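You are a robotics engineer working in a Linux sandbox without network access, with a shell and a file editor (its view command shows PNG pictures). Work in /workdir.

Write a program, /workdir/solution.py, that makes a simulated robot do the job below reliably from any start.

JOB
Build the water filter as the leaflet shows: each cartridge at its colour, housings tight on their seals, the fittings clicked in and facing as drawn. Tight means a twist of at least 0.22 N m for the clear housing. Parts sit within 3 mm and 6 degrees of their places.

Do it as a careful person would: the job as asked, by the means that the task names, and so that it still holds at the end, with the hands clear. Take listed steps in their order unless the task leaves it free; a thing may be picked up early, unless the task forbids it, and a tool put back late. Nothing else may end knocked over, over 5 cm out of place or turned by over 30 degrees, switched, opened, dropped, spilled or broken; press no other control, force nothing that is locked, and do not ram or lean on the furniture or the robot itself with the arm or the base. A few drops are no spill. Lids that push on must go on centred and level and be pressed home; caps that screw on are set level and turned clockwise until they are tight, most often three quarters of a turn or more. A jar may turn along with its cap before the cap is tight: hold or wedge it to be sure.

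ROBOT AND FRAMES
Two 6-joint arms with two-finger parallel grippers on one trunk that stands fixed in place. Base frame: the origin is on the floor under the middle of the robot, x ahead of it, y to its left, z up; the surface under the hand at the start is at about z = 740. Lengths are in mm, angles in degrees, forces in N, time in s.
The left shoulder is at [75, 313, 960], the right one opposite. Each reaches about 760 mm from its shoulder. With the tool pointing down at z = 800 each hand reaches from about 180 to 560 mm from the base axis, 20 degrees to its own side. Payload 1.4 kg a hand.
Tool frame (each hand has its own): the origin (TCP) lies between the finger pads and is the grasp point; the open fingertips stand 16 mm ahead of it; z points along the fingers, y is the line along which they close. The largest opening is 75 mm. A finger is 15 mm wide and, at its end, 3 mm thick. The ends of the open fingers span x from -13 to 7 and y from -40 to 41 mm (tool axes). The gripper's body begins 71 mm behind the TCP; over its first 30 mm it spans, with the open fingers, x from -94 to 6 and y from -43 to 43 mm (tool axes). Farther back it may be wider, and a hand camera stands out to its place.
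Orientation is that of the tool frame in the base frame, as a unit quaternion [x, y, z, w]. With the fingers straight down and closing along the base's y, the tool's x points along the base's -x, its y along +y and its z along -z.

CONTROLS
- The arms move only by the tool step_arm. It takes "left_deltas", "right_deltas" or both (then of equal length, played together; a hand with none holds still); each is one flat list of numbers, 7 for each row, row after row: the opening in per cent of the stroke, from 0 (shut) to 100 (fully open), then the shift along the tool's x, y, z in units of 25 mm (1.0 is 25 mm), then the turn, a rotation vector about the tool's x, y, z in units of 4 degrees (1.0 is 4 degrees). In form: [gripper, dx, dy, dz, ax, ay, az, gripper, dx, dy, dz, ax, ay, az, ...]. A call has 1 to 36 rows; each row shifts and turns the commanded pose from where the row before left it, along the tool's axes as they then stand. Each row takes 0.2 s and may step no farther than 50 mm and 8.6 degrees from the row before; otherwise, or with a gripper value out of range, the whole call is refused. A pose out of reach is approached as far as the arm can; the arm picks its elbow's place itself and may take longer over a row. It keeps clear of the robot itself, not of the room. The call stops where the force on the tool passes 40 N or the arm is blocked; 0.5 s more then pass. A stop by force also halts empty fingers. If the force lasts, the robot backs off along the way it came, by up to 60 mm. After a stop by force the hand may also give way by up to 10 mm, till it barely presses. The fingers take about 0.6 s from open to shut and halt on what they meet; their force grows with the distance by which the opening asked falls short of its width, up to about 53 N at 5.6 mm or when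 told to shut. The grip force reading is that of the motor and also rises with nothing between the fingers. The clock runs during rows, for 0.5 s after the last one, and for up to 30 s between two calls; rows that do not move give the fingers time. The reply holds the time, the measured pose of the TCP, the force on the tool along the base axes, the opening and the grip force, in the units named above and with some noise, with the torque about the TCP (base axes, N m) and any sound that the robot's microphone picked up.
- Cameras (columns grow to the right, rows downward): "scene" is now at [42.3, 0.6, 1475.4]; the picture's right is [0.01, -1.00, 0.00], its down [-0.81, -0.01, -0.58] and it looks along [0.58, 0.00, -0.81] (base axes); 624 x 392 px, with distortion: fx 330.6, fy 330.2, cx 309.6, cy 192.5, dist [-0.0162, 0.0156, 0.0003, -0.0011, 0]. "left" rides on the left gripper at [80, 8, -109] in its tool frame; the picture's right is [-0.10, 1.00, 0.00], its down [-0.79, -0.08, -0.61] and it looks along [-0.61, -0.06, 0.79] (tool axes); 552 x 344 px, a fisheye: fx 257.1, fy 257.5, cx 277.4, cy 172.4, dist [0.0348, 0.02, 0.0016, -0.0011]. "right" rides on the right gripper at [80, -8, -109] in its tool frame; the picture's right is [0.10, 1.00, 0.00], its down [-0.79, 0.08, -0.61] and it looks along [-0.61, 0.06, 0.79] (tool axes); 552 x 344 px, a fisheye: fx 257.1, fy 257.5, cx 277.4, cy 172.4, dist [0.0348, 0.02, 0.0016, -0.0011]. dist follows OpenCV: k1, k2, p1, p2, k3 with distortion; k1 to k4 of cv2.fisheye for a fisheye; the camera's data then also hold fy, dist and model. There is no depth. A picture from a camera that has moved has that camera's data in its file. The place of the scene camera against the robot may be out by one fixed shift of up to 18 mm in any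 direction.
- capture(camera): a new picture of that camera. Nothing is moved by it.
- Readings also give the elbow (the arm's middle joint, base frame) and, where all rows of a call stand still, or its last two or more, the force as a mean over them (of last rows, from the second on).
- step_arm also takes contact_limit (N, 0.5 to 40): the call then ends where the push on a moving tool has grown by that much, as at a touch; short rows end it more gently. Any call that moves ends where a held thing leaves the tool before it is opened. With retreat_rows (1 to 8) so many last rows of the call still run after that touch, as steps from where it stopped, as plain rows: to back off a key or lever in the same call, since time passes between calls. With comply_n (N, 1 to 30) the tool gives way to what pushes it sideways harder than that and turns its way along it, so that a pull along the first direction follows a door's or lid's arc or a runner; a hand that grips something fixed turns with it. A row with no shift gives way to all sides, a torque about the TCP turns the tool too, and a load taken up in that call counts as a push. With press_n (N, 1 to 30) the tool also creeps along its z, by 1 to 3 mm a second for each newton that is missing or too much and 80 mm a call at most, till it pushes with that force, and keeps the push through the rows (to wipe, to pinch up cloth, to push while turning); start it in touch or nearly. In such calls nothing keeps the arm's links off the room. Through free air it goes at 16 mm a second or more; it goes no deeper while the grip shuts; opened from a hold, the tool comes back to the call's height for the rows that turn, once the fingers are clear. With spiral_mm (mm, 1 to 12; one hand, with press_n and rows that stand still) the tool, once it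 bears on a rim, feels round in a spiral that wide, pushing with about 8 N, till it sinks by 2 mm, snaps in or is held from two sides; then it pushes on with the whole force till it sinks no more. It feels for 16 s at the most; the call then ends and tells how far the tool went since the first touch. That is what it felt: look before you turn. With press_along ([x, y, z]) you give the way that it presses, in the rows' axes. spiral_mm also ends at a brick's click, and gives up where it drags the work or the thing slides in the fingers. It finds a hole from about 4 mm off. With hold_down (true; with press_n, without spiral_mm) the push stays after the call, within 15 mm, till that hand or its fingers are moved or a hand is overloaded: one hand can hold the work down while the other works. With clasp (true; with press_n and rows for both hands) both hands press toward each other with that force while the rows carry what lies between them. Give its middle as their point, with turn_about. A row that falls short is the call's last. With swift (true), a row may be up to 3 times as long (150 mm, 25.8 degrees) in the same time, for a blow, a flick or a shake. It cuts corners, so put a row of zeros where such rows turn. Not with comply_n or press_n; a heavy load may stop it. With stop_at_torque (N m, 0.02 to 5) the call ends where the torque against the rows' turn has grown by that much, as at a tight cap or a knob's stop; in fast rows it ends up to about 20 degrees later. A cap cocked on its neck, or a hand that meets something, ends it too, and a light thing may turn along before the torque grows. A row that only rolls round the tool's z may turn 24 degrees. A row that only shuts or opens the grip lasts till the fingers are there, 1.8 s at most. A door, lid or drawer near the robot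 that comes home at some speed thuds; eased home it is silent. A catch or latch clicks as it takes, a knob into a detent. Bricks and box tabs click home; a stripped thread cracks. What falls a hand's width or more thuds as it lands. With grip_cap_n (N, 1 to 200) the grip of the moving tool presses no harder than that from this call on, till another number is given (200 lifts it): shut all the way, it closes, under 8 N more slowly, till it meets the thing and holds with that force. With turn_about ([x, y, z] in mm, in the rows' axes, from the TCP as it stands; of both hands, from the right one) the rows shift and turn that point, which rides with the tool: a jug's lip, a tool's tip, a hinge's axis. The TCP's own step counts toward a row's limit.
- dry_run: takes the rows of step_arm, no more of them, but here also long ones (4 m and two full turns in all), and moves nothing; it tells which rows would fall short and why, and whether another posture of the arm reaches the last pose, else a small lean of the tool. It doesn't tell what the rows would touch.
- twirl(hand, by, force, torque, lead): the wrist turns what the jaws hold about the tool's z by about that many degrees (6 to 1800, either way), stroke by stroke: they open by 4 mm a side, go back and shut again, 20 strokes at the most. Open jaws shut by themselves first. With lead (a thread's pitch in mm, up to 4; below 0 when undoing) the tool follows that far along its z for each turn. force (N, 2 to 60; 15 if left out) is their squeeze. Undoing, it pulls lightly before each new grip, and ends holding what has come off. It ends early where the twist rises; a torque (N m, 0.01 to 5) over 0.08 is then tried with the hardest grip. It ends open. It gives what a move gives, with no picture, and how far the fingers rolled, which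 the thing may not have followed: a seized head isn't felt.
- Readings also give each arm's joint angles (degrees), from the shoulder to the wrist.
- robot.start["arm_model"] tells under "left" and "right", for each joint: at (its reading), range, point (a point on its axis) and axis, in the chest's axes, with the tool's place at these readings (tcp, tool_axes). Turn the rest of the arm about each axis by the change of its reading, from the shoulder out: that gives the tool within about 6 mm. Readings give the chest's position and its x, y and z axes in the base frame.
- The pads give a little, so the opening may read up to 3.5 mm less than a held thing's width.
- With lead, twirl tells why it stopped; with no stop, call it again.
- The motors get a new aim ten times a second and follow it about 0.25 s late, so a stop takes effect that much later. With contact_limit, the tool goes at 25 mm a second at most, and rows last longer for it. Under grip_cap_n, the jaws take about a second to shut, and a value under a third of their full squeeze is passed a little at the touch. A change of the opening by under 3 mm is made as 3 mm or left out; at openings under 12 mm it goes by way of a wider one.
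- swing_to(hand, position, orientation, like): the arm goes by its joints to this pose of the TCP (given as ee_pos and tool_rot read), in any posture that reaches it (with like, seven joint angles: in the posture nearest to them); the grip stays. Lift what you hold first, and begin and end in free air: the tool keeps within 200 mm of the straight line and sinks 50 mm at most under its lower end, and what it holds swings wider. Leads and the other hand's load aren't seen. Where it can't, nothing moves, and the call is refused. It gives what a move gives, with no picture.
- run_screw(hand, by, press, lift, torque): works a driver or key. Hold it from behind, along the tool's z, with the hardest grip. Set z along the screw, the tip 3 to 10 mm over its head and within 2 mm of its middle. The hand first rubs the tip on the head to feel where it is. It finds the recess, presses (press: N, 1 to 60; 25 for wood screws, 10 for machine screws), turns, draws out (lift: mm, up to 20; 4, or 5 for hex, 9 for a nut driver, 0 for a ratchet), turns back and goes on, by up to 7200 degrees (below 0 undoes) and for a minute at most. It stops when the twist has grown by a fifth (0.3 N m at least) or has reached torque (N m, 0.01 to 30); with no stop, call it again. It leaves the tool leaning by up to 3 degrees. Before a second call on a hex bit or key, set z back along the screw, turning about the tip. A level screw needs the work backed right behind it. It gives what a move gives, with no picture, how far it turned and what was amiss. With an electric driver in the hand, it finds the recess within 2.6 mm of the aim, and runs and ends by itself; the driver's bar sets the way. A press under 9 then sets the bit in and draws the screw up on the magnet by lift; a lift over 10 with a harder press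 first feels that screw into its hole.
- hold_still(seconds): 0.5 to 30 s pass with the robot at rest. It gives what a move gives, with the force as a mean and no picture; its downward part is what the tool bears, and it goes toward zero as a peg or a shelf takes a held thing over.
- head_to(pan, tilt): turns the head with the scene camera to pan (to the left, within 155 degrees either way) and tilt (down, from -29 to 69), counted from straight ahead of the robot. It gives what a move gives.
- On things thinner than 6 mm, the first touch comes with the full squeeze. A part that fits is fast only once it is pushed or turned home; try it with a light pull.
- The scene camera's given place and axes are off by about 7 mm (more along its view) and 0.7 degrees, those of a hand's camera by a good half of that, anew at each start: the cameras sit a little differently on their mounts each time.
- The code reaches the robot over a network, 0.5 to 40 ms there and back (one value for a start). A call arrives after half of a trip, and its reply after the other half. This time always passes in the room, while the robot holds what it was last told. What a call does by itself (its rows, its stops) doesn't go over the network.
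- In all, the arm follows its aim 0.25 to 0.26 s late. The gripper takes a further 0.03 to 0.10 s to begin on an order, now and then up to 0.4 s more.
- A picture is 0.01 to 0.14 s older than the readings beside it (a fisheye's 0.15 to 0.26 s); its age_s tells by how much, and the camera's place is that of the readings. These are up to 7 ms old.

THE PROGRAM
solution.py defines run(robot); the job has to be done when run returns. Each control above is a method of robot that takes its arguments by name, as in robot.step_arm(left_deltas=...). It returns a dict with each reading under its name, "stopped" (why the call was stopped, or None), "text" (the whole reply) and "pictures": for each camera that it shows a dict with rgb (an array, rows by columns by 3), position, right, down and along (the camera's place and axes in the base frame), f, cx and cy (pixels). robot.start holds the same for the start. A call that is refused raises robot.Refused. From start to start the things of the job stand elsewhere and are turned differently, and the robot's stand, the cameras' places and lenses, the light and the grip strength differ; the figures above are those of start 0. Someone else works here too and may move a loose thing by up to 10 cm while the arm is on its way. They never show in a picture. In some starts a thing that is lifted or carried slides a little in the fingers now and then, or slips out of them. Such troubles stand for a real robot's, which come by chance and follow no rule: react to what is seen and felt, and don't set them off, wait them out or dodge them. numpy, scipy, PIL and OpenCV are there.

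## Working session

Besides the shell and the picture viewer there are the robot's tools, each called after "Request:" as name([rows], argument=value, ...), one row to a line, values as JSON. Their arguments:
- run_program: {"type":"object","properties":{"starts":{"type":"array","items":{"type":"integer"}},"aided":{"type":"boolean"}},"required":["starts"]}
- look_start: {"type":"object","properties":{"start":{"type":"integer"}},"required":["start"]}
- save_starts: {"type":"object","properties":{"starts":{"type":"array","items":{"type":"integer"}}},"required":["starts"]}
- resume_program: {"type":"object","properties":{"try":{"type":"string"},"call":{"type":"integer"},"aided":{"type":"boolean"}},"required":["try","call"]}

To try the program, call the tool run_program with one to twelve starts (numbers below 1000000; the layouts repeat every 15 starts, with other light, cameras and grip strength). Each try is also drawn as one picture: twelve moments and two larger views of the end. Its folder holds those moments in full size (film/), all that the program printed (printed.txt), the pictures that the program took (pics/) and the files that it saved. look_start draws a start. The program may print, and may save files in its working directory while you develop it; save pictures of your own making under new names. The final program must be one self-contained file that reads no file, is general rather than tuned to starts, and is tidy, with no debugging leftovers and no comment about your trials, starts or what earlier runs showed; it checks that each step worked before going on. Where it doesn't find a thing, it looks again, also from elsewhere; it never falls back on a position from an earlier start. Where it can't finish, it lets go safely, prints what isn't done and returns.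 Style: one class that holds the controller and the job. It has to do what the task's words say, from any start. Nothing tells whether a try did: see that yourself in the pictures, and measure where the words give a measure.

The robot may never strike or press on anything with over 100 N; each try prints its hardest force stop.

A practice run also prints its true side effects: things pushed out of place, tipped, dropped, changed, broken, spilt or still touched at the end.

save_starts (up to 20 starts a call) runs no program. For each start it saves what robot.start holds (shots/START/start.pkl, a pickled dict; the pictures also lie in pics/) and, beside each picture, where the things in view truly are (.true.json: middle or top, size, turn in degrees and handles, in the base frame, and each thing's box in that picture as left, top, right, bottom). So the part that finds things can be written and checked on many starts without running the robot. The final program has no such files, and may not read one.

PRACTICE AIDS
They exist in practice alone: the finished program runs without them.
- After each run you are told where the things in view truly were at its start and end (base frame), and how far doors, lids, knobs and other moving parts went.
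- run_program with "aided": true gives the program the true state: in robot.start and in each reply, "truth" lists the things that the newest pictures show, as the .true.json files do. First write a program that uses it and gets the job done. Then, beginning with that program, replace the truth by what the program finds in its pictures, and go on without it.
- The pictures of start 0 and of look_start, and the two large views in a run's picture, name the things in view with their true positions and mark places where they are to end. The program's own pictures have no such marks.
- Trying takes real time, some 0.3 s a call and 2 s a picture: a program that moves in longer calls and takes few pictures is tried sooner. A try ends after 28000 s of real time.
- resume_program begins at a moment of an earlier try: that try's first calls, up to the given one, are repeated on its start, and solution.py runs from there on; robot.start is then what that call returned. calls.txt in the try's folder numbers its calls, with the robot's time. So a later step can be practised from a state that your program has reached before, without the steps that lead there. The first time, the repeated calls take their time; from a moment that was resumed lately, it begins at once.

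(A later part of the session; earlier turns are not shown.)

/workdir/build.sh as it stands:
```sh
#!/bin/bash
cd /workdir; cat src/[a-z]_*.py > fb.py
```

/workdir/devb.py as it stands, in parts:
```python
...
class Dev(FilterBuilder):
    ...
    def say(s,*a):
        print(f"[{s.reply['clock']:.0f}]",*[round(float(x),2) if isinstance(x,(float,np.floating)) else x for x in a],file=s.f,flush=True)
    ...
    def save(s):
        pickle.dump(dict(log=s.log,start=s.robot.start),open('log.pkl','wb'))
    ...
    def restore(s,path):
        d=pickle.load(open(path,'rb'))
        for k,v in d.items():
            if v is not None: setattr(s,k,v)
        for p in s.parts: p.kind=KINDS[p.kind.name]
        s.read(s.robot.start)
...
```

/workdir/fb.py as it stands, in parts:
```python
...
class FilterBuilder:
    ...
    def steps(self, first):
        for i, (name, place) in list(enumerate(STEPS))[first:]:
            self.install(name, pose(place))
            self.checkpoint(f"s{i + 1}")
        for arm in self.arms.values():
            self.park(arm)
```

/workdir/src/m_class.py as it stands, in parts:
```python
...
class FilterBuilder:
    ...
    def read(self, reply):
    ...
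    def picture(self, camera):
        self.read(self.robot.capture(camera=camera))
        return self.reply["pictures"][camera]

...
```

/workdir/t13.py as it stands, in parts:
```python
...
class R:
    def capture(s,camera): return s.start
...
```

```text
    picture = self.picture("scene")
  File "/workdir/devb.py", line 10, in picture
    r=s.robot.capture(camera=camera); p=r['pictures'][camera]; s.read(r)
                                                               ~~~~~~^^^
  File "/workdir/devb.py", line 70, in _read
    FilterBuilder.read(s,reply)
    ~~~~~~~~~~~~~~~~~~^^^^^^^^^
  File "/workdir/fb.py", line 637, in read
    joints = np.array(reply[arm.name + "_joint angles"])[JOINTS]
                      ~~~~~^^^^^^^^^^^^^^^^^^^^^^^^^^^^
KeyError: 'left_joint angles'

During handling of the above exception, another exception occurred:

Traceback (most recent call last):
  File "solution.py", line 9, in run
    except Exception: d.say('CRASHED',traceback.format_exc()[-700:])
                      ~~~~~^^^^^^^^^^^^^^^^^^^^^^^^^^^^^^^^^^^^^^^^^
  File "/workdir/devb.py", line 8, in say
    print(f"[{s.reply['clock']:.0f}]",*[round(float(x),2) if isinstance(x,(float,np.floating)) else x for x in a],file=s.f,flush=True)
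              ~~~~~~~^^^^^^^^^
KeyError: 'clock'

During handling of the above exception, another exception occurred:

Traceback (most recent call last):
  File "solution.py", line 10, in run
    finally: d.save()
             ~~~~~~^^
  File "/workdir/devb.py", line 57, in _save
    def _save(s): s.say('TIMES',{k:np.round(v).tolist() for k,v in s.robot.times.items()},'wall',time.time()-s.t0,'cpu',time.process_time()); pickle.dump(dict(log=s.log,start=s.robot.start,moves=s.moves),open('log.pkl','wb'))
                  ~~~~~^^^^^^^^^^^^^^^^^^^^^^^^^^^^^^^^^^^^^^^^^^^^^^^^^^^^^^^^^^^^^^^^^^^^^^^^^^^^^^^^^^^^^^^^^^^^^^^^^^^^^^^^^^^^^^^^^^^^^
  File "/workdir/devb.py", line 8, in say
    print(f"[{s.reply['clock']:.0f}]",*[round(float(x),2) if isinstance(x,(float,np.floating)) else x for x in a],file=s.f,flush=True)
              ~~~~~~~^^^^^^^^^
KeyError: 'clock'

start 3: the program crashed; ended at 2 s after 3 calls; force stops 0; side effects: none; picture: runs/040_start3/film.png
truly, at the start (base frame, mm): filter base middle [476.0, 0.0, 770.0], turned -95.0 degrees; red seal middle [352.0, 439.0, 762.0], turned -93.0 degrees; sediment cartridge middle [532.0, 346.0, 802.0], turned -93.0 degrees; red seal middle [348.0, 355.0, 762.0], turned -93.0 degrees; carbon cartridge middle [528.0, 262.0, 802.0], turned -93.0 degrees; red seal middle [344.0, 271.0, 762.0], turned -93.0 degrees; mineral cartridge middle [536.0, 430.0, 802.0], turned -93.0 degrees; clear housing middle [514.0, -261.0, 819.0], turned -94.0 degrees; clear housing middle [509.0, -344.0, 819.0], turned -94.0 degrees; clear housing middle [504.0, -428.0, 819.0], turned -94.0 degrees; inlet elbow middle [443.0, 409.0, 776.0], turned -93.0 degrees; pressure gauge middle [438.0, 300.0, 787.0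], turned -93.0 degrees; swan-neck spout middle [391.0, -306.0, 827.0], turned -94.0 degrees; tap wheel middle [385.0, -407.0, 764.0], turned -94.0 degrees; housing board middle [449.0, -341.0, 754.0], turned -94.0 degrees; cartridge board middle [440.0, 350.0, 754.0], turned -93.0 degrees
truly, at the end (base frame, mm): filter base middle [476.0, 0.0, 770.0], turned -95.0 degrees; red seal middle [352.0, 439.0, 762.0], turned -93.0 degrees; sediment cartridge middle [532.0, 346.0, 802.0], turned -93.0 degrees; red seal middle [348.0, 355.0, 762.0], turned -93.0 degrees; carbon cartridge middle [528.0, 262.0, 802.0], turned -93.0 degrees; red seal middle [344.0, 271.0, 762.0], turned -93.0 degrees; mineral cartridge middle [536.0, 430.0, 802.0], turned -93.0 degrees; clear housing middle [514.0, -261.0, 819.0], turned -94.0 degrees; clear housing middle [509.0, -344.0, 819.0], turned -94.0 degrees; clear housing middle [504.0, -428.0, 819.0], turned -94.0 degrees; inlet elbow middle [443.0, 409.0, 776.0], turned -93.0 degrees; pressure gauge middle [438.0, 300.0, 787.0], turned -93.0 degrees; swan-neck spout middle [391.0, -306.0, 827.0], turned -94.0 degrees; tap wheel middle [385.0, -407.0, 764.0], turned -94.0 degrees; cartridge board middle [440.0, 350.0, 754.0], turned -93.0 degrees; housing board middle [449.0, -341.0, 754.0], turned -94.0 degrees
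 call last):
  File "solution.py", line 8, in run
    try: d.build()
         ~~~~~~~^^
  File "/workdir/fb.py", line 1265, in build
    self.take_stock(self.get_bearings())
                    ~~~~~~~~~~~~~~~~~^^
  File "/workdir/fb.py", line 870, in get_bearings
    self.survey()
    ~~~~~~~~~~~^^
  File "/workdir/fb.py", line 836, in survey
    view = self.overview()
  File "/workdir/fb.py", line 810, in overview
    picture = self.picture("scene")
  File "/workdir/devb.py", line 10, in picture
    r=s.robot.capture(camera=camera); p=r['pictures'][camera]; s.read(r)
                                                               ~~~~~~^^^
  File "/workdir/devb.py", line 70, in _read
    FilterBuilder.read(s,reply)
    ~~~~~~~~~~~~~~~~~~^^^^^^^^^
  File "/workdir/fb.py", line 637, in read
    joints = np.array(reply[arm.name + "_joint angles"])[JOINTS]
                      ~~~~~^^^^^^^^^^^^^^^^^^^^^^^^^^^^
KeyError: 'left_joint angles'

During handling of the above exception, another exception occurred:

Traceback (most recent call last):
  File "solution.py", line 9, in run
    except Exception: d.say('CRASHED',traceback.format_exc()[-700:])
                      ~~~~~^^^^^^^^^^^^^^^^^^^^^^^^^^^^^^^^^^^^^^^^^
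  File "/workdir/devb.py", line 8, in say
    print(f"[{s.reply['clock']:.0f}]",*[round(float(x),2) if isinstance(x,(float,np.floating)) else x for x in a],file=s.f,flush=True)
              ~~~~~~~^^^^^^^^^
KeyError: 'clock'

During handling of the above exception, another exception occurred:

Traceback (most recent call last):
  File "solution.py", line 10, in run
    finally: d.save()
             ~~~~~~^^
  File "/workdir/devb.py", line 57, in _save
    def _save(s): s.say('TIMES',{k:np.round(v).tolist() for k,v in s.robot.times.items()},'wall',time.time()-s.t0,'cpu',time.process_time()); pickle.dump(dict(log=s.log,start=s.robot.start,moves=s.moves),open('log.pkl','wb'))
                  ~~~~~^^^^^^^^^^^^^^^^^^^^^^^^^^^^^^^^^^^^^^^^^^^^^^^^^^^^^^^^^^^^^^^^^^^^^^^^^^^^^^^^^^^^^^^^^^^^^^^^^^^^^^^^^^^^^^^^^^^^^
  File "/workdir/devb.py", line 8, in say
    print(f"[{s.reply['clock']:.0f}]",*[round(float(x),2) if isinstance(x,(float,np.floating)) else x for x in a],file=s.f,flush=True)
              ~~~~~~~^^^^^^^^^
KeyError: 'clock'

start 4: the program crashed; ended at 5 s after 3 calls; force stops 0; side effects: none; picture: runs/040_start4/film.png
truly, at the start (base frame, mm): filter base middle [534.0, 9.0, 770.0], turned -96.0 degrees; red seal middle [377.0, 437.0, 762.0], turned -94.0 degrees; sediment cartridge middle [555.0, 342.0, 802.0], turned -94.0 degrees; red seal middle [371.0, 354.0, 762.0], turned -94.0 degrees; carbon cartridge middle [549.0, 258.0, 802.0], turned -94.0 degrees; red seal middle [366.0, 270.0, 762.0], turned -94.0 degrees; mineral cartridge middle [560.0, 425.0, 802.0], turned -94.0 degrees; clear housing middle [529.0, -271.0, 819.0], turned -88.0 degrees; clear housing middle [532.0, -355.0, 819.0], turned -88.0 degrees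; clear housing middle [535.0, -439.0, 819.0], turned -88.0 degrees; inlet elbow middle [467.0, 406.0, 776.0], turned -94.0 degrees; pressure gauge middle [460.0, 298.0, 787.0], turned -94.0 degrees; swan-neck spout middle [411.0, -328.0, 827.0], turned -88.0 degrees; tap wheel middle [415.0, -429.0, 764.0], turned -88.0 degrees; housing board middle [472.0, -357.0, 754.0], turned -88.0 degrees; cartridge board middle [463.0, 348.0, 754.0], turned -94.0 degrees
truly, at the end (base frame, mm): filter base middle [534.0, 9.0, 770.0], turned -96.0 degrees; red seal middle [377.0, 437.0, 762.0], turned -94.0 degrees; sediment cartridge middle [555.0, 342.0, 802.0], turned -94.0 degrees; red seal middle [371.0, 354.0, 762.0], turned -94.0 degrees; carbon cartridge middle [549.0, 258.0, 802.0], turned -94.0 degrees; red seal middle [366.0, 270.0, 762.0], turned -94.0 degrees; mineral cartridge middle [560.0, 425.0, 802.0], turned -94.0 degrees; clear housing middle [529.0, -271.0, 819.0], turned -88.0 degrees; clear housing middle [532.0, -355.0, 819.0], turned -88.0 degrees; clear housing middle [535.0, -439.0, 819.0], turned -88.0 degrees; inlet elbow middle [467.0, 406.0, 776.0], turned -94.0 degrees; pressure gauge middle [460.0, 298.0, 787.0], turned -94.0 degrees; swan-neck spout middle [411.0, -328.0, 827.0], turned -88.0 degrees; tap wheel middle [415.0, -429.0, 764.0], turned -88.0 degrees; cartridge board middle [463.0, 348.0, 754.0], turned -94.0 degrees; housing board middle [472.0, -357.0, 754.0], turned -88.0 degrees
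 call last):
  File "solution.py", line 8, in run
    try: d.build()
         ~~~~~~~^^
  File "/workdir/fb.py", line 1265, in build
    self.take_stock(self.get_bearings())
                    ~~~~~~~~~~~~~~~~~^^
  File "/workdir/fb.py", line 870, in get_bearings
    self.survey()
    ~~~~~~~~~~~^^
  File "/workdir/fb.py", line 836, in survey
    view = self.overview()
  File "/workdir/fb.py", line 810, in overview
    picture = self.picture("scene")
  File "/workdir/devb.py", line 10, in picture
    r=s.robot.capture(camera=camera); p=r['pictures'][camera]; s.read(r)
                                                               ~~~~~~^^^
  File "/workdir/devb.py", line 70, in _read
    FilterBuilder.read(s,reply)
    ~~~~~~~~~~~~~~~~~~^^^^^^^^^
  File "/workdir/fb.py", line 637, in read
    joints = np.array(reply[arm.name + "_joint angles"])[JOINTS]
                      ~~~~~^^^^^^^^^^^^^^^^^^^^^^^^^^^^
KeyError: 'left_joint angles'

During handling of the above exception, another exception occurred:

Traceback (most recent call last):
  File "solution.py", line 9, in run
    except Exception: d.say('CRASHED',traceback.format_exc()[-700:])
                      ~~~~~^^^^^^^^^^^^^^^^^^^^^^^^^^^^^^^^^^^^^^^^^
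  File "/workdir/devb.py", line 8, in say
    print(f"[{s.reply['clock']:.0f}]",*[round(float(x),2) if isinstance(x,(float,np.floating)) else x for x in a],file=s.f,flush=True)
              ~~~~~~~^^^^^^^^^
KeyError: 'clock'

During handling of the above exception, another exception occurred:

Traceback (most recent call last):
  File "solution.py", line 10, in run
    finally: d.save()
             ~~~~~~^^
  File "/workdir/devb.py", line 57, in _save
    def _save(s): s.say('TIMES',{k:np.round(v).tolist() for k,v in s.robot.times.items()},'wall',time.time()-s.t0,'cpu',time.process_time()); pickle.dump(dict(log=s.log,start=s.robot.start,moves=s.moves),open('log.pkl','wb'))
                  ~~~~~^^^^^^^^^^^^^^^^^^^^^^^^^^^^^^^^^^^^^^^^^^^^^^^^^^^^^^^^^^^^^^^^^^^^^^^^^^^^^^^^^^^^^^^^^^^^^^^^^^^^^^^^^^^^^^^^^^^^^
  File "/workdir/devb.py", line 8, in say
    print(f"[{s.reply['clock']:.0f}]",*[round(float(x),2) if isinstance(x,(float,np.floating)) else x for x in a],file=s.f,flush=True)
              ~~~~~~~^^^^^^^^^
KeyError: 'clock'

start 5: the program crashed; ended at 2 s after 3 calls; force stops 0; side effects: none; picture: runs/040_start5/film.png
truly, at the start (base frame, mm): filter base middle [526.0, 1.0, 770.0], turned -88.0 degrees; red seal middle [365.0, 425.0, 762.0], turned -93.0 degrees; sediment cartridge middle [544.0, 332.0, 802.0], turned -93.0 degrees; red seal middle [361.0, 341.0, 762.0], turned -93.0 degrees; carbon cartridge middle [541.0, 248.0, 802.0], turned -93.0 degrees; red seal middle [357.0, 257.0, 762.0], turned -93.0 degrees; mineral cartridge middle [548.0, 416.0, 802.0], turned -93.0 degrees; clear housing middle [530.0, -250.0, 819.0], turned -92.0 degrees; clear housing middle [527.0, -334.0, 819.0], turned -92.0 degrees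; clear housing middle [524.0, -418.0, 819.0], turned -92.0 degrees; inlet elbow middle [455.0, 395.0, 776.0], turned -93.0 degrees; pressure gauge middle [450.0, 287.0, 787.0], turned -93.0 degrees; swan-neck spout middle [408.0, -298.0, 827.0], turned -92.0 degrees; tap wheel middle [405.0, -399.0, 764.0], turned -92.0 degrees; cartridge board middle [453.0, 337.0, 754.0], turned -93.0 degrees; housing board middle [467.0, -332.0, 754.0], turned -92.0 degrees
truly, at the end (base frame, mm): filter base middle [526.0, 1.0, 770.0], turned -88.0 degrees; red seal middle [365.0, 425.0, 762.0], turned -93.0 degrees; sediment cartridge middle [544.0, 332.0, 802.0], turned -93.0 degrees; red seal middle [361.0, 341.0, 762.0], turned -93.0 degrees; carbon cartridge middle [541.0, 248.0, 802.0], turned -93.0 degrees; red seal middle [357.0, 257.0, 762.0], turned -93.0 degrees; mineral cartridge middle [548.0, 416.0, 802.0], turned -93.0 degrees; clear housing middle [530.0, -250.0, 819.0], turned -92.0 degrees; clear housing middle [527.0, -334.0, 819.0], turned -92.0 degrees; clear housing middle [524.0, -418.0, 819.0], turned -92.0 degrees; inlet elbow middle [455.0, 395.0, 776.0], turned -93.0 degrees; pressure gauge middle [450.0, 287.0, 787.0], turned -93.0 degrees; swan-neck spout middle [408.0, -298.0, 827.0], turned -92.0 degrees; tap wheel middle [405.0, -399.0, 764.0], turned -92.0 degrees; cartridge board middle [453.0, 337.0, 754.0], turned -93.0 degrees; housing board middle [467.0, -332.0, 754.0], turned -92.0 degrees
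 call last):
  File "solution.py", line 8, in run
    try: d.build()
         ~~~~~~~^^
  File "/workdir/fb.py", line 1265, in build
    self.take_stock(self.get_bearings())
                    ~~~~~~~~~~~~~~~~~^^
  File "/workdir/fb.py", line 870, in get_bearings
    self.survey()
    ~~~~~~~~~~~^^
  File "/workdir/fb.py", line 836, in survey
    view = self.overview()
  File "/workdir/fb.py", line 810, in overview
    picture = self.picture("scene")
  File "/workdir/devb.py", line 10, in picture
    r=s.robot.capture(camera=camera); p=r['pictures'][camera]; s.read(r)
                                                               ~~~~~~^^^
  File "/workdir/devb.py", line 70, in _read
    FilterBuilder.read(s,reply)
    ~~~~~~~~~~~~~~~~~~^^^^^^^^^
  File "/workdir/fb.py", line 637, in read
    joints = np.array(reply[arm.name + "_joint angles"])[JOINTS]
                      ~~~~~^^^^^^^^^^^^^^^^^^^^^^^^^^^^
KeyError: 'left_joint angles'

During handling of the above exception, another exception occurred:

Traceback (most recent call last):
  File "solution.py", line 9, in run
    except Exception: d.say('CRASHED',traceback.format_exc()[-700:])
                      ~~~~~^^^^^^^^^^^^^^^^^^^^^^^^^^^^^^^^^^^^^^^^^
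  File "/workdir/devb.py", line 8, in say
    print(f"[{s.reply['clock']:.0f}]",*[round(float(x),2) if isinstance(x,(float,np.floating)) else x for x in a],file=s.f,flush=True)
              ~~~~~~~^^^^^^^^^
KeyError: 'clock'

During handling of the above exception, another exception occurred:

Traceback (most recent call last):
  File "solution.py", line 10, in run
    finally: d.save()
             ~~~~~~^^
  File "/workdir/devb.py", line 57, in _save
    def _save(s): s.say('TIMES',{k:np.round(v).tolist() for k,v in s.robot.times.items()},'wall',time.time()-s.t0,'cpu',time.process_time()); pickle.dump(dict(log=s.log,start=s.robot.start,moves=s.moves),open('log.pkl','wb'))
                  ~~~~~^^^^^^^^^^^^^^^^^^^^^^^^^^^^^^^^^^^^^^^^^^^^^^^^^^^^^^^^^^^^^^^^^^^^^^^^^^^^^^^^^^^^^^^^^^^^^^^^^^^^^^^^^^^^^^^^^^^^^
  File "/workdir/devb.py", line 8, in say
    print(f"[{s.reply['clock']:.0f}]",*[round(float(x),2) if isinstance(x,(float,np.floating)) else x for x in a],file=s.f,flush=True)
              ~~~~~~~^^^^^^^^^
KeyError: 'clock'

start 6: the program crashed; ended at 4 s after 3 calls; force stops 0; side effects: none; picture: runs/040_start6/film.png
truly, at the start (base frame, mm): filter base middle [513.0, 3.0, 770.0], turned -88.0 degrees; red seal middle [336.0, 416.0, 762.0], turned -89.0 degrees; sediment cartridge middle [520.0, 334.0, 802.0], turned -89.0 degrees; red seal middle [336.0, 332.0, 762.0], turned -89.0 degrees; carbon cartridge middle [521.0, 250.0, 802.0], turned -89.0 degrees; red seal middle [337.0, 248.0, 762.0], turned -89.0 degrees; mineral cartridge middle [520.0, 418.0, 802.0], turned -89.0 degrees; clear housing middle [518.0, -253.0, 819.0], turned -92.0 degrees; clear housing middle [515.0, -337.0, 819.0], turned -92.0 degrees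; clear housing middle [512.0, -421.0, 819.0], turned -92.0 degrees; inlet elbow middle [428.0, 392.0, 776.0], turned -89.0 degrees; pressure gauge middle [429.0, 283.0, 787.0], turned -89.0 degrees; swan-neck spout middle [396.0, -301.0, 827.0], turned -92.0 degrees; tap wheel middle [393.0, -402.0, 764.0], turned -92.0 degrees; cartridge board middle [428.0, 333.0, 754.0], turned -89.0 degrees; housing board middle [455.0, -335.0, 754.0], turned -92.0 degrees
truly, at the end (base frame, mm): filter base middle [513.0, 3.0, 770.0], turned -88.0 degrees; red seal middle [336.0, 416.0, 762.0], turned -89.0 degrees; sediment cartridge middle [520.0, 334.0, 802.0], turned -89.0 degrees; red seal middle [336.0, 332.0, 762.0], turned -89.0 degrees; carbon cartridge middle [521.0, 250.0, 802.0], turned -89.0 degrees; red seal middle [337.0, 248.0, 762.0], turned -89.0 degrees; mineral cartridge middle [520.0, 418.0, 802.0], turned -89.0 degrees; clear housing middle [518.0, -253.0, 819.0], turned -92.0 degrees; clear housing middle [515.0, -337.0, 819.0], turned -92.0 degrees; clear housing middle [512.0, -421.0, 819.0], turned -92.0 degrees; inlet elbow middle [428.0, 392.0, 776.0], turned -89.0 degrees; pressure gauge middle [429.0, 283.0, 787.0], turned -89.0 degrees; swan-neck spout middle [396.0, -301.0, 827.0], turned -92.0 degrees; tap wheel middle [393.0, -402.0, 764.0], turned -92.0 degrees; cartridge board middle [428.0, 333.0, 754.0], turned -89.0 degrees; housing board middle [455.0, -335.0, 754.0], turned -92.0 degrees
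 call last):
  File "solution.py", line 8, in run
    try: d.build()
         ~~~~~~~^^
  File "/workdir/fb.py", line 1265, in build
    self.take_stock(self.get_bearings())
                    ~~~~~~~~~~~~~~~~~^^
  File "/workdir/fb.py", line 870, in get_bearings
    self.survey()
    ~~~~~~~~~~~^^
  File "/workdir/fb.py", line 836, in survey
    view = self.overview()
  File "/workdir/fb.py", line 810, in overview
    picture = self.picture("scene")
  File "/workdir/devb.py", line 10, in picture
    r=s.robot.capture(camera=camera); p=r['pictures'][camera]; s.read(r)
                                                               ~~~~~~^^^
  File "/workdir/devb.py", line 70, in _read
    FilterBuilder.read(s,reply)
    ~~~~~~~~~~~~~~~~~~^^^^^^^^^
  File "/workdir/fb.py", line 637, in read
    joints = np.array(reply[arm.name + "_joint angles"])[JOINTS]
                      ~~~~~^^^^^^^^^^^^^^^^^^^^^^^^^^^^
KeyError: 'left_joint angles'

During handling of the above exception, another exception occurred:

Traceback (most recent call last):
  File "solution.py", line 9, in run
    except Exception: d.say('CRASHED',traceback.format_exc()[-700:])
                      ~~~~~^^^^^^^^^^^^^^^^^^^^^^^^^^^^^^^^^^^^^^^^^
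  File "/workdir/devb.py", line 8, in say
    print(f"[{s.reply['clock']:.0f}]",*[round(float(x),2) if isinstance(x,(float,np.floating)) else x for x in a],file=s.f,flush=True)
              ~~~~~~~^^^^^^^^^
KeyError: 'clock'

During handling of the above exception, another exception occurred:

Traceback (most recent call last):
  File "solution.py", line 10, in run
    finally: d.save()
             ~~~~~~^^
  File "/workdir/devb.py", line 57, in _save
    def _save(s): s.say('TIMES',{k:np.round(v).tolist() for k,v in s.robot.times.items()},'wall',time.time()-s.t0,'cpu',time.process_time()); pickle.dump(dict(log=s.log,start=s.robot.start,moves=s.moves),open('log.pkl','wb'))
                  ~~~~~^^^^^^^^^^^^^^^^^^^^^^^^^^^^^^^^^^^^^^^^^^^^^^^^^^^^^^^^^^^^^^^^^^^^^^^^^^^^^^^^^^^^^^^^^^^^^^^^^^^^^^^^^^^^^^^^^^^^^
  File "/workdir/devb.py", line 8, in say
    print(f"[{s.reply['clock']:.0f}]",*[round(float(x),2) if isinstance(x,(float,np.floating)) else x for x in a],file=s.f,flush=True)
              ~~~~~~~^^^^^^^^^
KeyError: 'clock'

start 8: the program crashed; ended at 4 s after 3 calls; force stops 0; side effects: none; picture: runs/040_start8/film.png
truly, at the start (base frame, mm): filter base middle [477.0, 24.0, 770.0], turned -94.0 degrees; red seal middle [373.0, 439.0, 762.0], turned -90.0 degrees; sediment cartridge middle [557.0, 355.0, 802.0], turned -90.0 degrees; red seal middle [373.0, 355.0, 762.0], turned -90.0 degrees; carbon cartridge middle [557.0, 271.0, 802.0], turned -90.0 degrees; red seal middle [373.0, 271.0, 762.0], turned -90.0 degrees; mineral cartridge middle [557.0, 439.0, 802.0], turned -90.0 degrees; clear housing middle [507.0, -241.0, 819.0], turned -94.0 degrees; clear housing middle [502.0, -325.0, 819.0], turned -94.0 degrees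; clear housing middle [496.0, -409.0, 819.0], turned -94.0 degrees; inlet elbow middle [465.0, 413.0, 776.0], turned -90.0 degrees; pressure gauge middle [465.0, 305.0, 787.0], turned -90.0 degrees; swan-neck spout middle [384.0, -286.0, 827.0], turned -94.0 degrees; tap wheel middle [377.0, -387.0, 764.0], turned -94.0 degrees; housing board middle [442.0, -321.0, 754.0], turned -94.0 degrees; cartridge board middle [465.0, 355.0, 754.0], turned -90.0 degrees
truly, at the end (base frame, mm): filter base middle [477.0, 24.0, 770.0], turned -94.0 degrees; red seal middle [373.0, 439.0, 762.0], turned -90.0 degrees; sediment cartridge middle [557.0, 355.0, 802.0], turned -90.0 degrees; red seal middle [373.0, 355.0, 762.0], turned -90.0 degrees; carbon cartridge middle [557.0, 271.0, 802.0], turned -90.0 degrees; red seal middle [373.0, 271.0, 762.0], turned -90.0 degrees; mineral cartridge middle [557.0, 439.0, 802.0], turned -90.0 degrees; clear housing middle [507.0, -241.0, 819.0], turned -94.0 degrees; clear housing middle [502.0, -325.0, 819.0], turned -94.0 degrees; clear housing middle [496.0, -409.0, 819.0], turned -94.0 degrees; inlet elbow middle [465.0, 413.0, 776.0], turned -90.0 degrees; pressure gauge middle [465.0, 305.0, 787.0], turned -90.0 degrees; swan-neck spout middle [384.0, -286.0, 827.0], turned -94.0 degrees; tap wheel middle [377.0, -387.0, 764.0], turned -94.0 degrees; housing board middle [442.0, -321.0, 754.0], turned -94.0 degrees; cartridge board middle [465.0, 355.0, 754.0], turned -90.0 degrees
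 call last):
  File "solution.py", line 8, in run
    try: d.build()
         ~~~~~~~^^
  File "/workdir/fb.py", line 1265, in build
    self.take_stock(self.get_bearings())
                    ~~~~~~~~~~~~~~~~~^^
  File "/workdir/fb.py", line 870, in get_bearings
    self.survey()
    ~~~~~~~~~~~^^
  File "/workdir/fb.py", line 836, in survey
    view = self.overview()
  File "/workdir/fb.py", line 810, in overview
    picture = self.picture("scene")
  File "/workdir/devb.py", line 10, in picture
    r=s.robot.capture(camera=camera); p=r['pictures'][camera]; s.read(r)
                                                               ~~~~~~^^^
  File "/workdir/devb.py", line 70, in _read
    FilterBuilder.read(s,reply)
    ~~~~~~~~~~~~~~~~~~^^^^^^^^^
  File "/workdir/fb.py", line 637, in read
    joints = np.array(reply[arm.name + "_joint angles"])[JOINTS]
                      ~~~~~^^^^^^^^^^^^^^^^^^^^^^^^^^^^
KeyError: 'left_joint angles'

During handling of the above exception, another exception occurred:

Traceback (most recent call last):
  File "solution.py", line 9, in run
    except Exception: d.say('CRASHED',traceback.format_exc()[-700:])
                      ~~~~~^^^^^^^^^^^^^^^^^^^^^^^^^^^^^^^^^^^^^^^^^
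  File "/workdir/devb.py", line 8, in say
    print(f"[{s.reply['clock']:.0f}]",*[round(float(x),2) if isinstance(x,(float,np.floating)) else x for x in a],file=s.f,flush=True)
              ~~~~~~~^^^^^^^^^
KeyError: 'clock'

During handling of the above exception, another exception occurred:

Traceback (most recent call last):
  File "solution.py", line 10, in run
    finally: d.save()
             ~~~~~~^^
  File "/workdir/devb.py", line 57, in _save
    def _save(s): s.say('TIMES',{k:np.round(v).tolist() for k,v in s.robot.times.items()},'wall',time.time()-s.t0,'cpu',time.process_time()); pickle.dump(dict(log=s.log,start=s.robot.start,moves=s.moves),open('log.pkl','wb'))
                  ~~~~~^^^^^^^^^^^^^^^^^^^^^^^^^^^^^^^^^^^^^^^^^^^^^^^^^^^^^^^^^^^^^^^^^^^^^^^^^^^^^^^^^^^^^^^^^^^^^^^^^^^^^^^^^^^^^^^^^^^^^
  File "/workdir/devb.py", line 8, in say
    print(f"[{s.reply['clock']:.0f}]",*[round(float(x),2) if isinstance(x,(float,np.floating)) else x for x in a],file=s.f,flush=True)
              ~~~~~~~^^^^^^^^^
KeyError: 'clock'

start 9: the program crashed; ended at 2 s after 3 calls; force stops 0; side effects: none; picture: runs/040_start9/film.png
truly, at the start (base frame, mm): filter base middle [491.0, 8.0, 770.0], turned -87.0 degrees; red seal middle [344.0, 433.0, 762.0], turned -90.0 degrees; sediment cartridge middle [527.0, 348.0, 802.0], turned -90.0 degrees; red seal middle [343.0, 349.0, 762.0], turned -90.0 degrees; carbon cartridge middle [527.0, 264.0, 802.0], turned -90.0 degrees; red seal middle [343.0, 265.0, 762.0], turned -90.0 degrees; mineral cartridge middle [528.0, 432.0, 802.0], turned -90.0 degrees; clear housing middle [521.0, -272.0, 819.0], turned -97.0 degrees; clear housing middle [512.0, -356.0, 819.0], turned -97.0 degrees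; clear housing middle [502.0, -439.0, 819.0], turned -97.0 degrees; inlet elbow middle [436.0, 407.0, 776.0], turned -90.0 degrees; pressure gauge middle [435.0, 298.0, 787.0], turned -90.0 degrees; swan-neck spout middle [396.0, -311.0, 827.0], turned -97.0 degrees; tap wheel middle [385.0, -411.0, 764.0], turned -97.0 degrees; cartridge board middle [435.0, 348.0, 754.0], turned -90.0 degrees; housing board middle [452.0, -349.0, 754.0], turned -97.0 degrees
truly, at the end (base frame, mm): filter base middle [491.0, 8.0, 770.0], turned -87.0 degrees; red seal middle [344.0, 433.0, 762.0], turned -90.0 degrees; sediment cartridge middle [527.0, 348.0, 802.0], turned -90.0 degrees; red seal middle [343.0, 349.0, 762.0], turned -90.0 degrees; carbon cartridge middle [527.0, 264.0, 802.0], turned -90.0 degrees; red seal middle [343.0, 265.0, 762.0], turned -90.0 degrees; mineral cartridge middle [528.0, 432.0, 802.0], turned -90.0 degrees; clear housing middle [521.0, -272.0, 819.0], turned -97.0 degrees; clear housing middle [512.0, -356.0, 819.0], turned -97.0 degrees; clear housing middle [502.0, -439.0, 819.0], turned -97.0 degrees; inlet elbow middle [436.0, 407.0, 776.0], turned -90.0 degrees; pressure gauge middle [435.0, 298.0, 787.0], turned -90.0 degrees; swan-neck spout middle [396.0, -311.0, 827.0], turned -97.0 degrees; tap wheel middle [385.0, -411.0, 764.0], turned -97.0 degrees; cartridge board middle [435.0, 348.0, 754.0], turned -90.0 degrees; housing board middle [452.0, -349.0, 754.0], turned -97.0 degrees
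 call last):
  File "solution.py", line 8, in run
    try: d.build()
         ~~~~~~~^^
  File "/workdir/fb.py", line 1265, in build
    self.take_stock(self.get_bearings())
                    ~~~~~~~~~~~~~~~~~^^
  File "/workdir/fb.py", line 870, in get_bearings
    self.survey()
    ~~~~~~~~~~~^^
  File "/workdir/fb.py", line 836, in survey
    view = self.overview()
  File "/workdir/fb.py", line 810, in overview
    picture = self.picture("scene")
  File "/workdir/devb.py", line 10, in picture
    r=s.robot.capture(camera=camera); p=r['pictures'][camera]; s.read(r)
                                                               ~~~~~~^^^
  File "/workdir/devb.py", line 70, in _read
    FilterBuilder.read(s,reply)
    ~~~~~~~~~~~~~~~~~~^^^^^^^^^
  File "/workdir/fb.py", line 637, in read
    joints = np.array(reply[arm.name + "_joint angles"])[JOINTS]
                      ~~~~~^^^^^^^^^^^^^^^^^^^^^^^^^^^^
KeyError: 'left_joint angles'

During handling of the above exception, another exception occurred:

Traceback (most recent call last):
  File "solution.py", line 9, in run
    except Exception: d.say('CRASHED',traceback.format_exc()[-700:])
                      ~~~~~^^^^^^^^^^^^^^^^^^^^^^^^^^^^^^^^^^^^^^^^^
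  File "/workdir/devb.py", line 8, in say
    print(f"[{s.reply['clock']:.0f}]",*[round(float(x),2) if isinstance(x,(float,np.floating)) else x for x in a],file=s.f,flush=True)
              ~~~~~~~^^^^^^^^^
KeyError: 'clock'

During handling of the above exception, another exception occurred:

Traceback (most recent call last):
  File "solution.py", line 10, in run
    finally: d.save()
             ~~~~~~^^
  File "/workdir/devb.py", line 57, in _save
    def _save(s): s.say('TIMES',{k:np.round(v).tolist() for k,v in s.robot.times.items()},'wall',time.time()-s.t0,'cpu',time.process_time()); pickle.dump(dict(log=s.log,start=s.robot.start,moves=s.moves),open('log.pkl','wb'))
                  ~~~~~^^^^^^^^^^^^^^^^^^^^^^^^^^^^^^^^^^^^^^^^^^^^^^^^^^^^^^^^^^^^^^^^^^^^^^^^^^^^^^^^^^^^^^^^^^^^^^^^^^^^^^^^^^^^^^^^^^^^^
  File "/workdir/devb.py", line 8, in say
    print(f"[{s.reply['clock']:.0f}]",*[round(float(x),2) if isinstance(x,(float,np.floating)) else x for x in a],file=s.f,flush=True)
              ~~~~~~~^^^^^^^^^
KeyError: 'clock'

start 10: the program crashed; ended at 2 s after 3 calls; force stops 0; side effects: none; picture: runs/040_start10/film.png
truly, at the start (base frame, mm): filter base middle [486.0, 23.0, 770.0], turned -96.0 degrees; red seal middle [373.0, 439.0, 762.0], turned -90.0 degrees; sediment cartridge middle [557.0, 355.0, 802.0], turned -90.0 degrees; red seal middle [373.0, 355.0, 762.0], turned -90.0 degrees; carbon cartridge middle [557.0, 271.0, 802.0], turned -90.0 degrees; red seal middle [373.0, 271.0, 762.0], turned -90.0 degrees; mineral cartridge middle [557.0, 439.0, 802.0], turned -90.0 degrees; clear housing middle [517.0, -248.0, 819.0], turned -96.0 degrees; clear housing middle [509.0, -331.0, 819.0], turned -96.0 degrees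; clear housing middle [500.0, -415.0, 819.0], turned -96.0 degrees; inlet elbow middle [465.0, 413.0, 776.0], turned -90.0 degrees; pressure gauge middle [465.0, 305.0, 787.0], turned -90.0 degrees; swan-neck spout middle [392.0, -289.0, 827.0], turned -96.0 degrees; tap wheel middle [382.0, -389.0, 764.0], turned -96.0 degrees; housing board middle [449.0, -325.0, 754.0], turned -96.0 degrees; cartridge board middle [465.0, 355.0, 754.0], turned -90.0 degrees
truly, at the end (base frame, mm): filter base middle [486.0, 23.0, 770.0], turned -96.0 degrees; red seal middle [373.0, 439.0, 762.0], turned -90.0 degrees; sediment cartridge middle [557.0, 355.0, 802.0], turned -90.0 degrees; red seal middle [373.0, 355.0, 762.0], turned -90.0 degrees; carbon cartridge middle [557.0, 271.0, 802.0], turned -90.0 degrees; red seal middle [373.0, 271.0, 762.0], turned -90.0 degrees; mineral cartridge middle [557.0, 439.0, 802.0], turned -90.0 degrees; clear housing middle [517.0, -248.0, 819.0], turned -96.0 degrees; clear housing middle [509.0, -331.0, 819.0], turned -96.0 degrees; clear housing middle [500.0, -415.0, 819.0], turned -96.0 degrees; inlet elbow middle [465.0, 413.0, 776.0], turned -90.0 degrees; pressure gauge middle [465.0, 305.0, 787.0], turned -90.0 degrees; swan-neck spout middle [392.0, -289.0, 827.0], turned -96.0 degrees; tap wheel middle [382.0, -389.0, 764.0], turned -96.0 degrees; cartridge board middle [465.0, 355.0, 754.0], turned -90.0 degrees; housing board middle [449.0, -325.0, 754.0], turned -96.0 degrees
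 call last):
  File "solution.py", line 8, in run
    try: d.build()
         ~~~~~~~^^
  File "/workdir/fb.py", line 1265, in build
    self.take_stock(self.get_bearings())
                    ~~~~~~~~~~~~~~~~~^^
  File "/workdir/fb.py", line 870, in get_bearings
    self.survey()
    ~~~~~~~~~~~^^
  File "/workdir/fb.py", line 836, in survey
    view = self.overview()
  File "/workdir/fb.py", line 810, in overview
    picture = self.picture("scene")
  File "/workdir/devb.py", line 10, in picture
    r=s.robot.capture(camera=camera); p=r['pictures'][camera]; s.read(r)
                                                               ~~~~~~^^^
  File "/workdir/devb.py", line 70, in _read
    FilterBuilder.read(s,reply)
    ~~~~~~~~~~~~~~~~~~^^^^^^^^^
  File "/workdir/fb.py", line 637, in read
    joints = np.array(reply[arm.name + "_joint angles"])[JOINTS]
                      ~~~~~^^^^^^^^^^^^^^^^^^^^^^^^^^^^
KeyError: 'left_joint angles'

During handling of the above exception, another exception occurred:

Traceback (most recent call last):
  File "solution.py", line 9, in run
    except Exception: d.say('CRASHED',traceback.format_exc()[-700:])
                      ~~~~~^^^^^^^^^^^^^^^^^^^^^^^^^^^^^^^^^^^^^^^^^
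  File "/workdir/devb.py", line 8, in say
    print(f"[{s.reply['clock']:.0f}]",*[round(float(x),2) if isinstance(x,(float,np.floating)) else x for x in a],file=s.f,flush=True)
              ~~~~~~~^^^^^^^^^
KeyError: 'clock'

During handling of the above exception, another exception occurred:

Traceback (most recent call last):
  File "solution.py", line 10, in run
    finally: d.save()
             ~~~~~~^^
  File "/workdir/devb.py", line 57, in _save
    def _save(s): s.say('TIMES',{k:np.round(v).tolist() for k,v in s.robot.times.items()},'wall',time.time()-s.t0,'cpu',time.process_time()); pickle.dump(dict(log=s.log,start=s.robot.start,moves=s.moves),open('log.pkl','wb'))
                  ~~~~~^^^^^^^^^^^^^^^^^^^^^^^^^^^^^^^^^^^^^^^^^^^^^^^^^^^^^^^^^^^^^^^^^^^^^^^^^^^^^^^^^^^^^^^^^^^^^^^^^^^^^^^^^^^^^^^^^^^^^
  File "/workdir/devb.py", line 8, in say
    print(f"[{s.reply['clock']:.0f}]",*[round(float(x),2) if isinstance(x,(float,np.floating)) else x for x in a],file=s.f,flush=True)
              ~~~~~~~^^^^^^^^^
KeyError: 'clock'

start 11: the program crashed; ended at 4 s after 3 calls; force stops 0; side effects: none; picture: runs/040_start11/film.png
truly, at the start (base frame, mm): filter base middle [506.0, -2.0, 770.0], turned -85.0 degrees; red seal middle [347.0, 444.0, 762.0], turned -95.0 degrees; sediment cartridge middle [523.0, 345.0, 802.0], turned -95.0 degrees; red seal middle [340.0, 360.0, 762.0], turned -95.0 degrees; carbon cartridge middle [516.0, 261.0, 802.0], turned -95.0 degrees; red seal middle [333.0, 277.0, 762.0], turned -95.0 degrees; mineral cartridge middle [530.0, 429.0, 802.0], turned -95.0 degrees; clear housing middle [506.0, -259.0, 819.0], turned -85.0 degrees; clear housing middle [513.0, -342.0, 819.0], turned -85.0 degrees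; clear housing middle [520.0, -426.0, 819.0], turned -85.0 degrees; inlet elbow middle [436.0, 411.0, 776.0], turned -95.0 degrees; pressure gauge middle [427.0, 303.0, 787.0], turned -95.0 degrees; swan-neck spout middle [391.0, -321.0, 827.0], turned -85.0 degrees; tap wheel middle [399.0, -422.0, 764.0], turned -85.0 degrees; cartridge board middle [431.0, 353.0, 754.0], turned -95.0 degrees; housing board middle [453.0, -347.0, 754.0], turned -85.0 degrees
truly, at the end (base frame, mm): filter base middle [506.0, -2.0, 770.0], turned -85.0 degrees; red seal middle [347.0, 444.0, 762.0], turned -95.0 degrees; sediment cartridge middle [523.0, 345.0, 802.0], turned -95.0 degrees; red seal middle [340.0, 360.0, 762.0], turned -95.0 degrees; carbon cartridge middle [516.0, 261.0, 802.0], turned -95.0 degrees; red seal middle [333.0, 277.0, 762.0], turned -95.0 degrees; mineral cartridge middle [530.0, 429.0, 802.0], turned -95.0 degrees; clear housing middle [506.0, -259.0, 819.0], turned -85.0 degrees; clear housing middle [513.0, -342.0, 819.0], turned -85.0 degrees; clear housing middle [520.0, -426.0, 819.0], turned -85.0 degrees; inlet elbow middle [436.0, 411.0, 776.0], turned -95.0 degrees; pressure gauge middle [427.0, 303.0, 787.0], turned -95.0 degrees; swan-neck spout middle [391.0, -321.0, 827.0], turned -85.0 degrees; tap wheel middle [399.0, -422.0, 764.0], turned -85.0 degrees; cartridge board middle [431.0, 353.0, 754.0], turned -95.0 degrees; housing board middle [453.0, -347.0, 754.0], turned -85.0 degrees
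 call last):
  File "solution.py", line 8, in run
    try: d.build()
         ~~~~~~~^^
  File "/workdir/fb.py", line 1265, in build
    self.take_stock(self.get_bearings())
                    ~~~~~~~~~~~~~~~~~^^
  File "/workdir/fb.py", line 870, in get_bearings
    self.survey()
    ~~~~~~~~~~~^^
  File "/workdir/fb.py", line 836, in survey
    view = self.overview()
  File "/workdir/fb.py", line 810, in overview
    picture = self.picture("scene")
  File "/workdir/devb.py", line 10, in picture
    r=s.robot.capture(camera=camera); p=r['pictures'][camera]; s.read(r)
                                                               ~~~~~~^^^
  File "/workdir/devb.py", line 70, in _read
    FilterBuilder.read(s,reply)
    ~~~~~~~~~~~~~~~~~~^^^^^^^^^
  File "/workdir/fb.py", line 637, in read
    joints = np.array(reply[arm.name + "_joint angles"])[JOINTS]
                      ~~~~~^^^^^^^^^^^^^^^^^^^^^^^^^^^^
KeyError: 'left_joint angles'

During handling of the above exception, another exception occurred:

Traceback (most recent call last):
  File "solution.py", line 9, in run
    except Exception: d.say('CRASHED',traceback.format_exc()[-700:])
                      ~~~~~^^^^^^^^^^^^^^^^^^^^^^^^^^^^^^^^^^^^^^^^^
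  File "/workdir/devb.py", line 8, in say
    print(f"[{s.reply['clock']:.0f}]",*[round(float(x),2) if isinstance(x,(float,np.floating)) else x for x in a],file=s.f,flush=True)
              ~~~~~~~^^^^^^^^^
KeyError: 'clock'

During handling of the above exception, another exception occurred:

Traceback (most recent call last):
  File "solution.py", line 10, in run
    finally: d.save()
             ~~~~~~^^
  File "/workdir/devb.py", line 57, in _save
    def _save(s): s.say('TIMES',{k:np.round(v).tolist() for k,v in s.robot.times.items()},'wall',time.time()-s.t0,'cpu',time.process_time()); pickle.dump(dict(log=s.log,start=s.robot.start,moves=s.moves),open('log.pkl','wb'))
                  ~~~~~^^^^^^^^^^^^^^^^^^^^^^^^^^^^^^^^^^^^^^^^^^^^^^^^^^^^^^^^^^^^^^^^^^^^^^^^^^^^^^^^^^^^^^^^^^^^^^^^^^^^^^^^^^^^^^^^^^^^^
  File "/workdir/devb.py", line 8, in say
    print(f"[{s.reply['clock']:.0f}]",*[round(float(x),2) if isinstance(x,(float,np.floating)) else x for x in a],file=s.f,flush=True)
              ~~~~~~~^^^^^^^^^
KeyError: 'clock'

start 12: the program crashed; ended at 2 s after 3 calls; force stops 0; side effects: none; picture: runs/040_start12/film.png
truly, at the start (base frame, mm): filter base middle [502.0, 4.0, 770.0], turned -87.0 degrees; red seal middle [368.0, 432.0, 762.0], turned -89.0 degrees; sediment cartridge middle [554.0, 351.0, 802.0], turned -89.0 degrees; red seal middle [370.0, 348.0, 762.0], turned -89.0 degrees; carbon cartridge middle [555.0, 267.0, 802.0], turned -89.0 degrees; red seal middle [371.0, 264.0, 762.0], turned -89.0 degrees; mineral cartridge middle [552.0, 435.0, 802.0], turned -89.0 degrees; clear housing middle [515.0, -263.0, 819.0], turned -91.0 degrees; clear housing middle [514.0, -347.0, 819.0], turned -91.0 degrees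; clear housing middle [513.0, -431.0, 819.0], turned -91.0 degrees; inlet elbow middle [461.0, 408.0, 776.0], turned -89.0 degrees; pressure gauge middle [462.0, 300.0, 787.0], turned -89.0 degrees; swan-neck spout middle [394.0, -314.0, 827.0], turned -91.0 degrees; tap wheel middle [393.0, -415.0, 764.0], turned -91.0 degrees; cartridge board middle [462.0, 350.0, 754.0], turned -89.0 degrees; housing board middle [454.0, -346.0, 754.0], turned -91.0 degrees
truly, at the end (base frame, mm): filter base middle [502.0, 4.0, 770.0], turned -87.0 degrees; red seal middle [368.0, 432.0, 762.0], turned -89.0 degrees; sediment cartridge middle [554.0, 351.0, 802.0], turned -89.0 degrees; red seal middle [370.0, 348.0, 762.0], turned -89.0 degrees; carbon cartridge middle [555.0, 267.0, 802.0], turned -89.0 degrees; red seal middle [371.0, 264.0, 762.0], turned -89.0 degrees; mineral cartridge middle [552.0, 435.0, 802.0], turned -89.0 degrees; clear housing middle [515.0, -263.0, 819.0], turned -91.0 degrees; clear housing middle [514.0, -347.0, 819.0], turned -91.0 degrees; clear housing middle [513.0, -431.0, 819.0], turned -91.0 degrees; inlet elbow middle [461.0, 408.0, 776.0], turned -89.0 degrees; pressure gauge middle [462.0, 300.0, 787.0], turned -89.0 degrees; swan-neck spout middle [394.0, -314.0, 827.0], turned -91.0 degrees; tap wheel middle [393.0, -415.0, 764.0], turned -91.0 degrees; housing board middle [454.0, -346.0, 754.0], turned -91.0 degrees; cartridge board middle [462.0, 350.0, 754.0], turned -89.0 degrees
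 call last):
  File "solution.py", line 8, in run
    try: d.build()
         ~~~~~~~^^
  File "/workdir/fb.py", line 1265, in build
    self.take_stock(self.get_bearings())
                    ~~~~~~~~~~~~~~~~~^^
  File "/workdir/fb.py", line 870, in get_bearings
    self.survey()
    ~~~~~~~~~~~^^
  File "/workdir/fb.py", line 836, in survey
    view = self.overview()
  File "/workdir/fb.py", line 810, in overview
    picture = self.picture("scene")
  File "/workdir/devb.py", line 10, in picture
    r=s.robot.capture(camera=camera); p=r['pictures'][camera]; s.read(r)
                                                               ~~~~~~^^^
  File "/workdir/devb.py", line 70, in _read
    FilterBuilder.read(s,reply)
    ~~~~~~~~~~~~~~~~~~^^^^^^^^^
  File "/workdir/fb.py", line 637, in read
    joints = np.array(reply[arm.name + "_joint angles"])[JOINTS]
                      ~~~~~^^^^^^^^^^^^^^^^^^^^^^^^^^^^
KeyError: 'left_joint angles'

During handling of the above exception, another exception occurred:

Traceback (most recent call last):
  File "solution.py", line 9, in run
    except Exception: d.say('CRASHED',traceback.format_exc()[-700:])
                      ~~~~~^^^^^^^^^^^^^^^^^^^^^^^^^^^^^^^^^^^^^^^^^
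  File "/workdir/devb.py", line 8, in say
    print(f"[{s.reply['clock']:.0f}]",*[round(float(x),2) if isinstance(x,(float,np.floating)) else x for x in a],file=s.f,flush=True)
              ~~~~~~~^^^^^^^^^
KeyError: 'clock'

During handling of the above exception, another exception occurred:

Traceback (most recent call last):
  File "solution.py", line 10, in run
    finally: d.save()
             ~~~~~~^^
  File "/workdir/devb.py", line 57, in _save
    def _save(s): s.say('TIMES',{k:np.round(v).tolist() for k,v in s.robot.times.items()},'wall',time.time()-s.t0,'cpu',time.process_time()); pickle.dump(dict(log=s.log,start=s.robot.start,moves=s.moves),open('log.pkl','wb'))
                  ~~~~~^^^^^^^^^^^^^^^^^^^^^^^^^^^^^^^^^^^^^^^^^^^^^^^^^^^^^^^^^^^^^^^^^^^^^^^^^^^^^^^^^^^^^^^^^^^^^^^^^^^^^^^^^^^^^^^^^^^^^
  File "/workdir/devb.py", line 8, in say
    print(f"[{s.reply['clock']:.0f}]",*[round(float(x),2) if isinstance(x,(float,np.floating)) else x for x in a],file=s.f,flush=True)
              ~~~~~~~^^^^^^^^^
KeyError: 'clock'
```

```bash
cd /workdir; python3 - <<'E'
p='src/m_class.py'; s=open(p).read()
s=s.replace('''        self.read(self.robot.capture(camera=camera))
        return self.reply["pictures"][camera]''','''        return self.robot.capture(camera=camera)["pictures"][camera]''')
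open(p,'w').write(s)
s=open('devb.py').read()
s=s.replace("p=r['pictures'][camera]; s.read(r)","p=r['pictures'][camera]")
open('devb.py','w').write(s)
E
./build.sh; rm -rf runs/040_*; cp solution.py tmp/batch1.py
cat > solution.py <<'E'
import sys; sys.path.insert(0,'/workdir')
from devb import *
def run(robot):
    d=Dev(robot); d.screw=False
    try:
        d.restore('/workdir/runs/038_start2/ck_s6.pkl'); d.robot.n=312
        d.steps(6,[6])
    except Exception: d.say('CRASHED',traceback.format_exc()[-700:])
    finally: d.save()
E
```

```text
(no output)
```

Request:
resume_program(try="038_start2", call=312, aided=true)

```text
start 2: the program ran to its end; ended at 420 s after 53 calls; force stops 0; side effects: none; picture: runs/041_start2/film.png
truly, at the start (base frame, mm): filter base middle [511.0, 18.0, 770.0], turned -106.0 degrees; red seal middle [373.0, 439.0, 762.0], turned -90.0 degrees; sediment cartridge middle [557.0, 355.0, 802.0], turned -90.0 degrees; red seal middle [373.0, 355.0, 762.0], turned -90.0 degrees; carbon cartridge middle [557.0, 271.0, 802.0], turned -90.0 degrees; red seal middle [373.0, 271.0, 762.0], turned -90.0 degrees; mineral cartridge middle [557.0, 439.0, 802.0], turned -90.0 degrees; clear housing middle [510.0, -244.0, 819.0], turned -90.0 degrees; clear housing middle [510.0, -328.0, 819.0], turned -90.0 degrees; clear housing middle [511.0, -412.0, 819.0], turned -90.0 degrees; inlet elbow middle [465.0, 413.0, 776.0], turned -90.0 degrees; pressure gauge middle [465.0, 305.0, 787.0], turned -90.0 degrees; swan-neck spout middle [390.0, -298.0, 827.0], turned -90.0 degrees; tap wheel middle [391.0, -399.0, 764.0], turned -90.0 degrees; housing board middle [450.0, -329.0, 754.0], turned -90.0 degrees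; cartridge board middle [465.0, 355.0, 754.0], turned -90.0 degrees
truly, at the end (base frame, mm): filter base middle [510.0, 18.0, 770.0], turned -105.0 degrees; red seal middle [533.0, 100.0, 774.0], turned -144.0 degrees; sediment cartridge middle [533.0, 100.0, 836.0], turned -120.0 degrees; red seal middle [512.0, 17.0, 782.0], turned -136.0 degrees; carbon cartridge middle [511.0, 18.0, 836.0], turned -115.0 degrees; red seal middle [488.0, -64.0, 774.0], turned -125.0 degrees; mineral cartridge middle [488.0, -64.0, 836.0], turned -148.0 degrees; clear housing middle [533.0, 100.0, 849.0], turned -16.0 degrees; clear housing middle [510.0, -328.0, 819.0], turned -90.0 degrees; clear housing middle [511.0, -412.0, 819.0], turned -90.0 degrees; inlet elbow middle [465.0, 413.0, 776.0], turned -90.0 degrees; pressure gauge middle [465.0, 305.0, 787.0], turned -90.0 degrees; swan-neck spout middle [390.0, -298.0, 827.0], turned -90.0 degrees; tap wheel middle [391.0, -399.0, 764.0], turned -90.0 degrees; cartridge board middle [465.0, 355.0, 754.0], turned -90.0 degrees; housing board middle [450.0, -329.0, 754.0], turned -90.0 degrees
```

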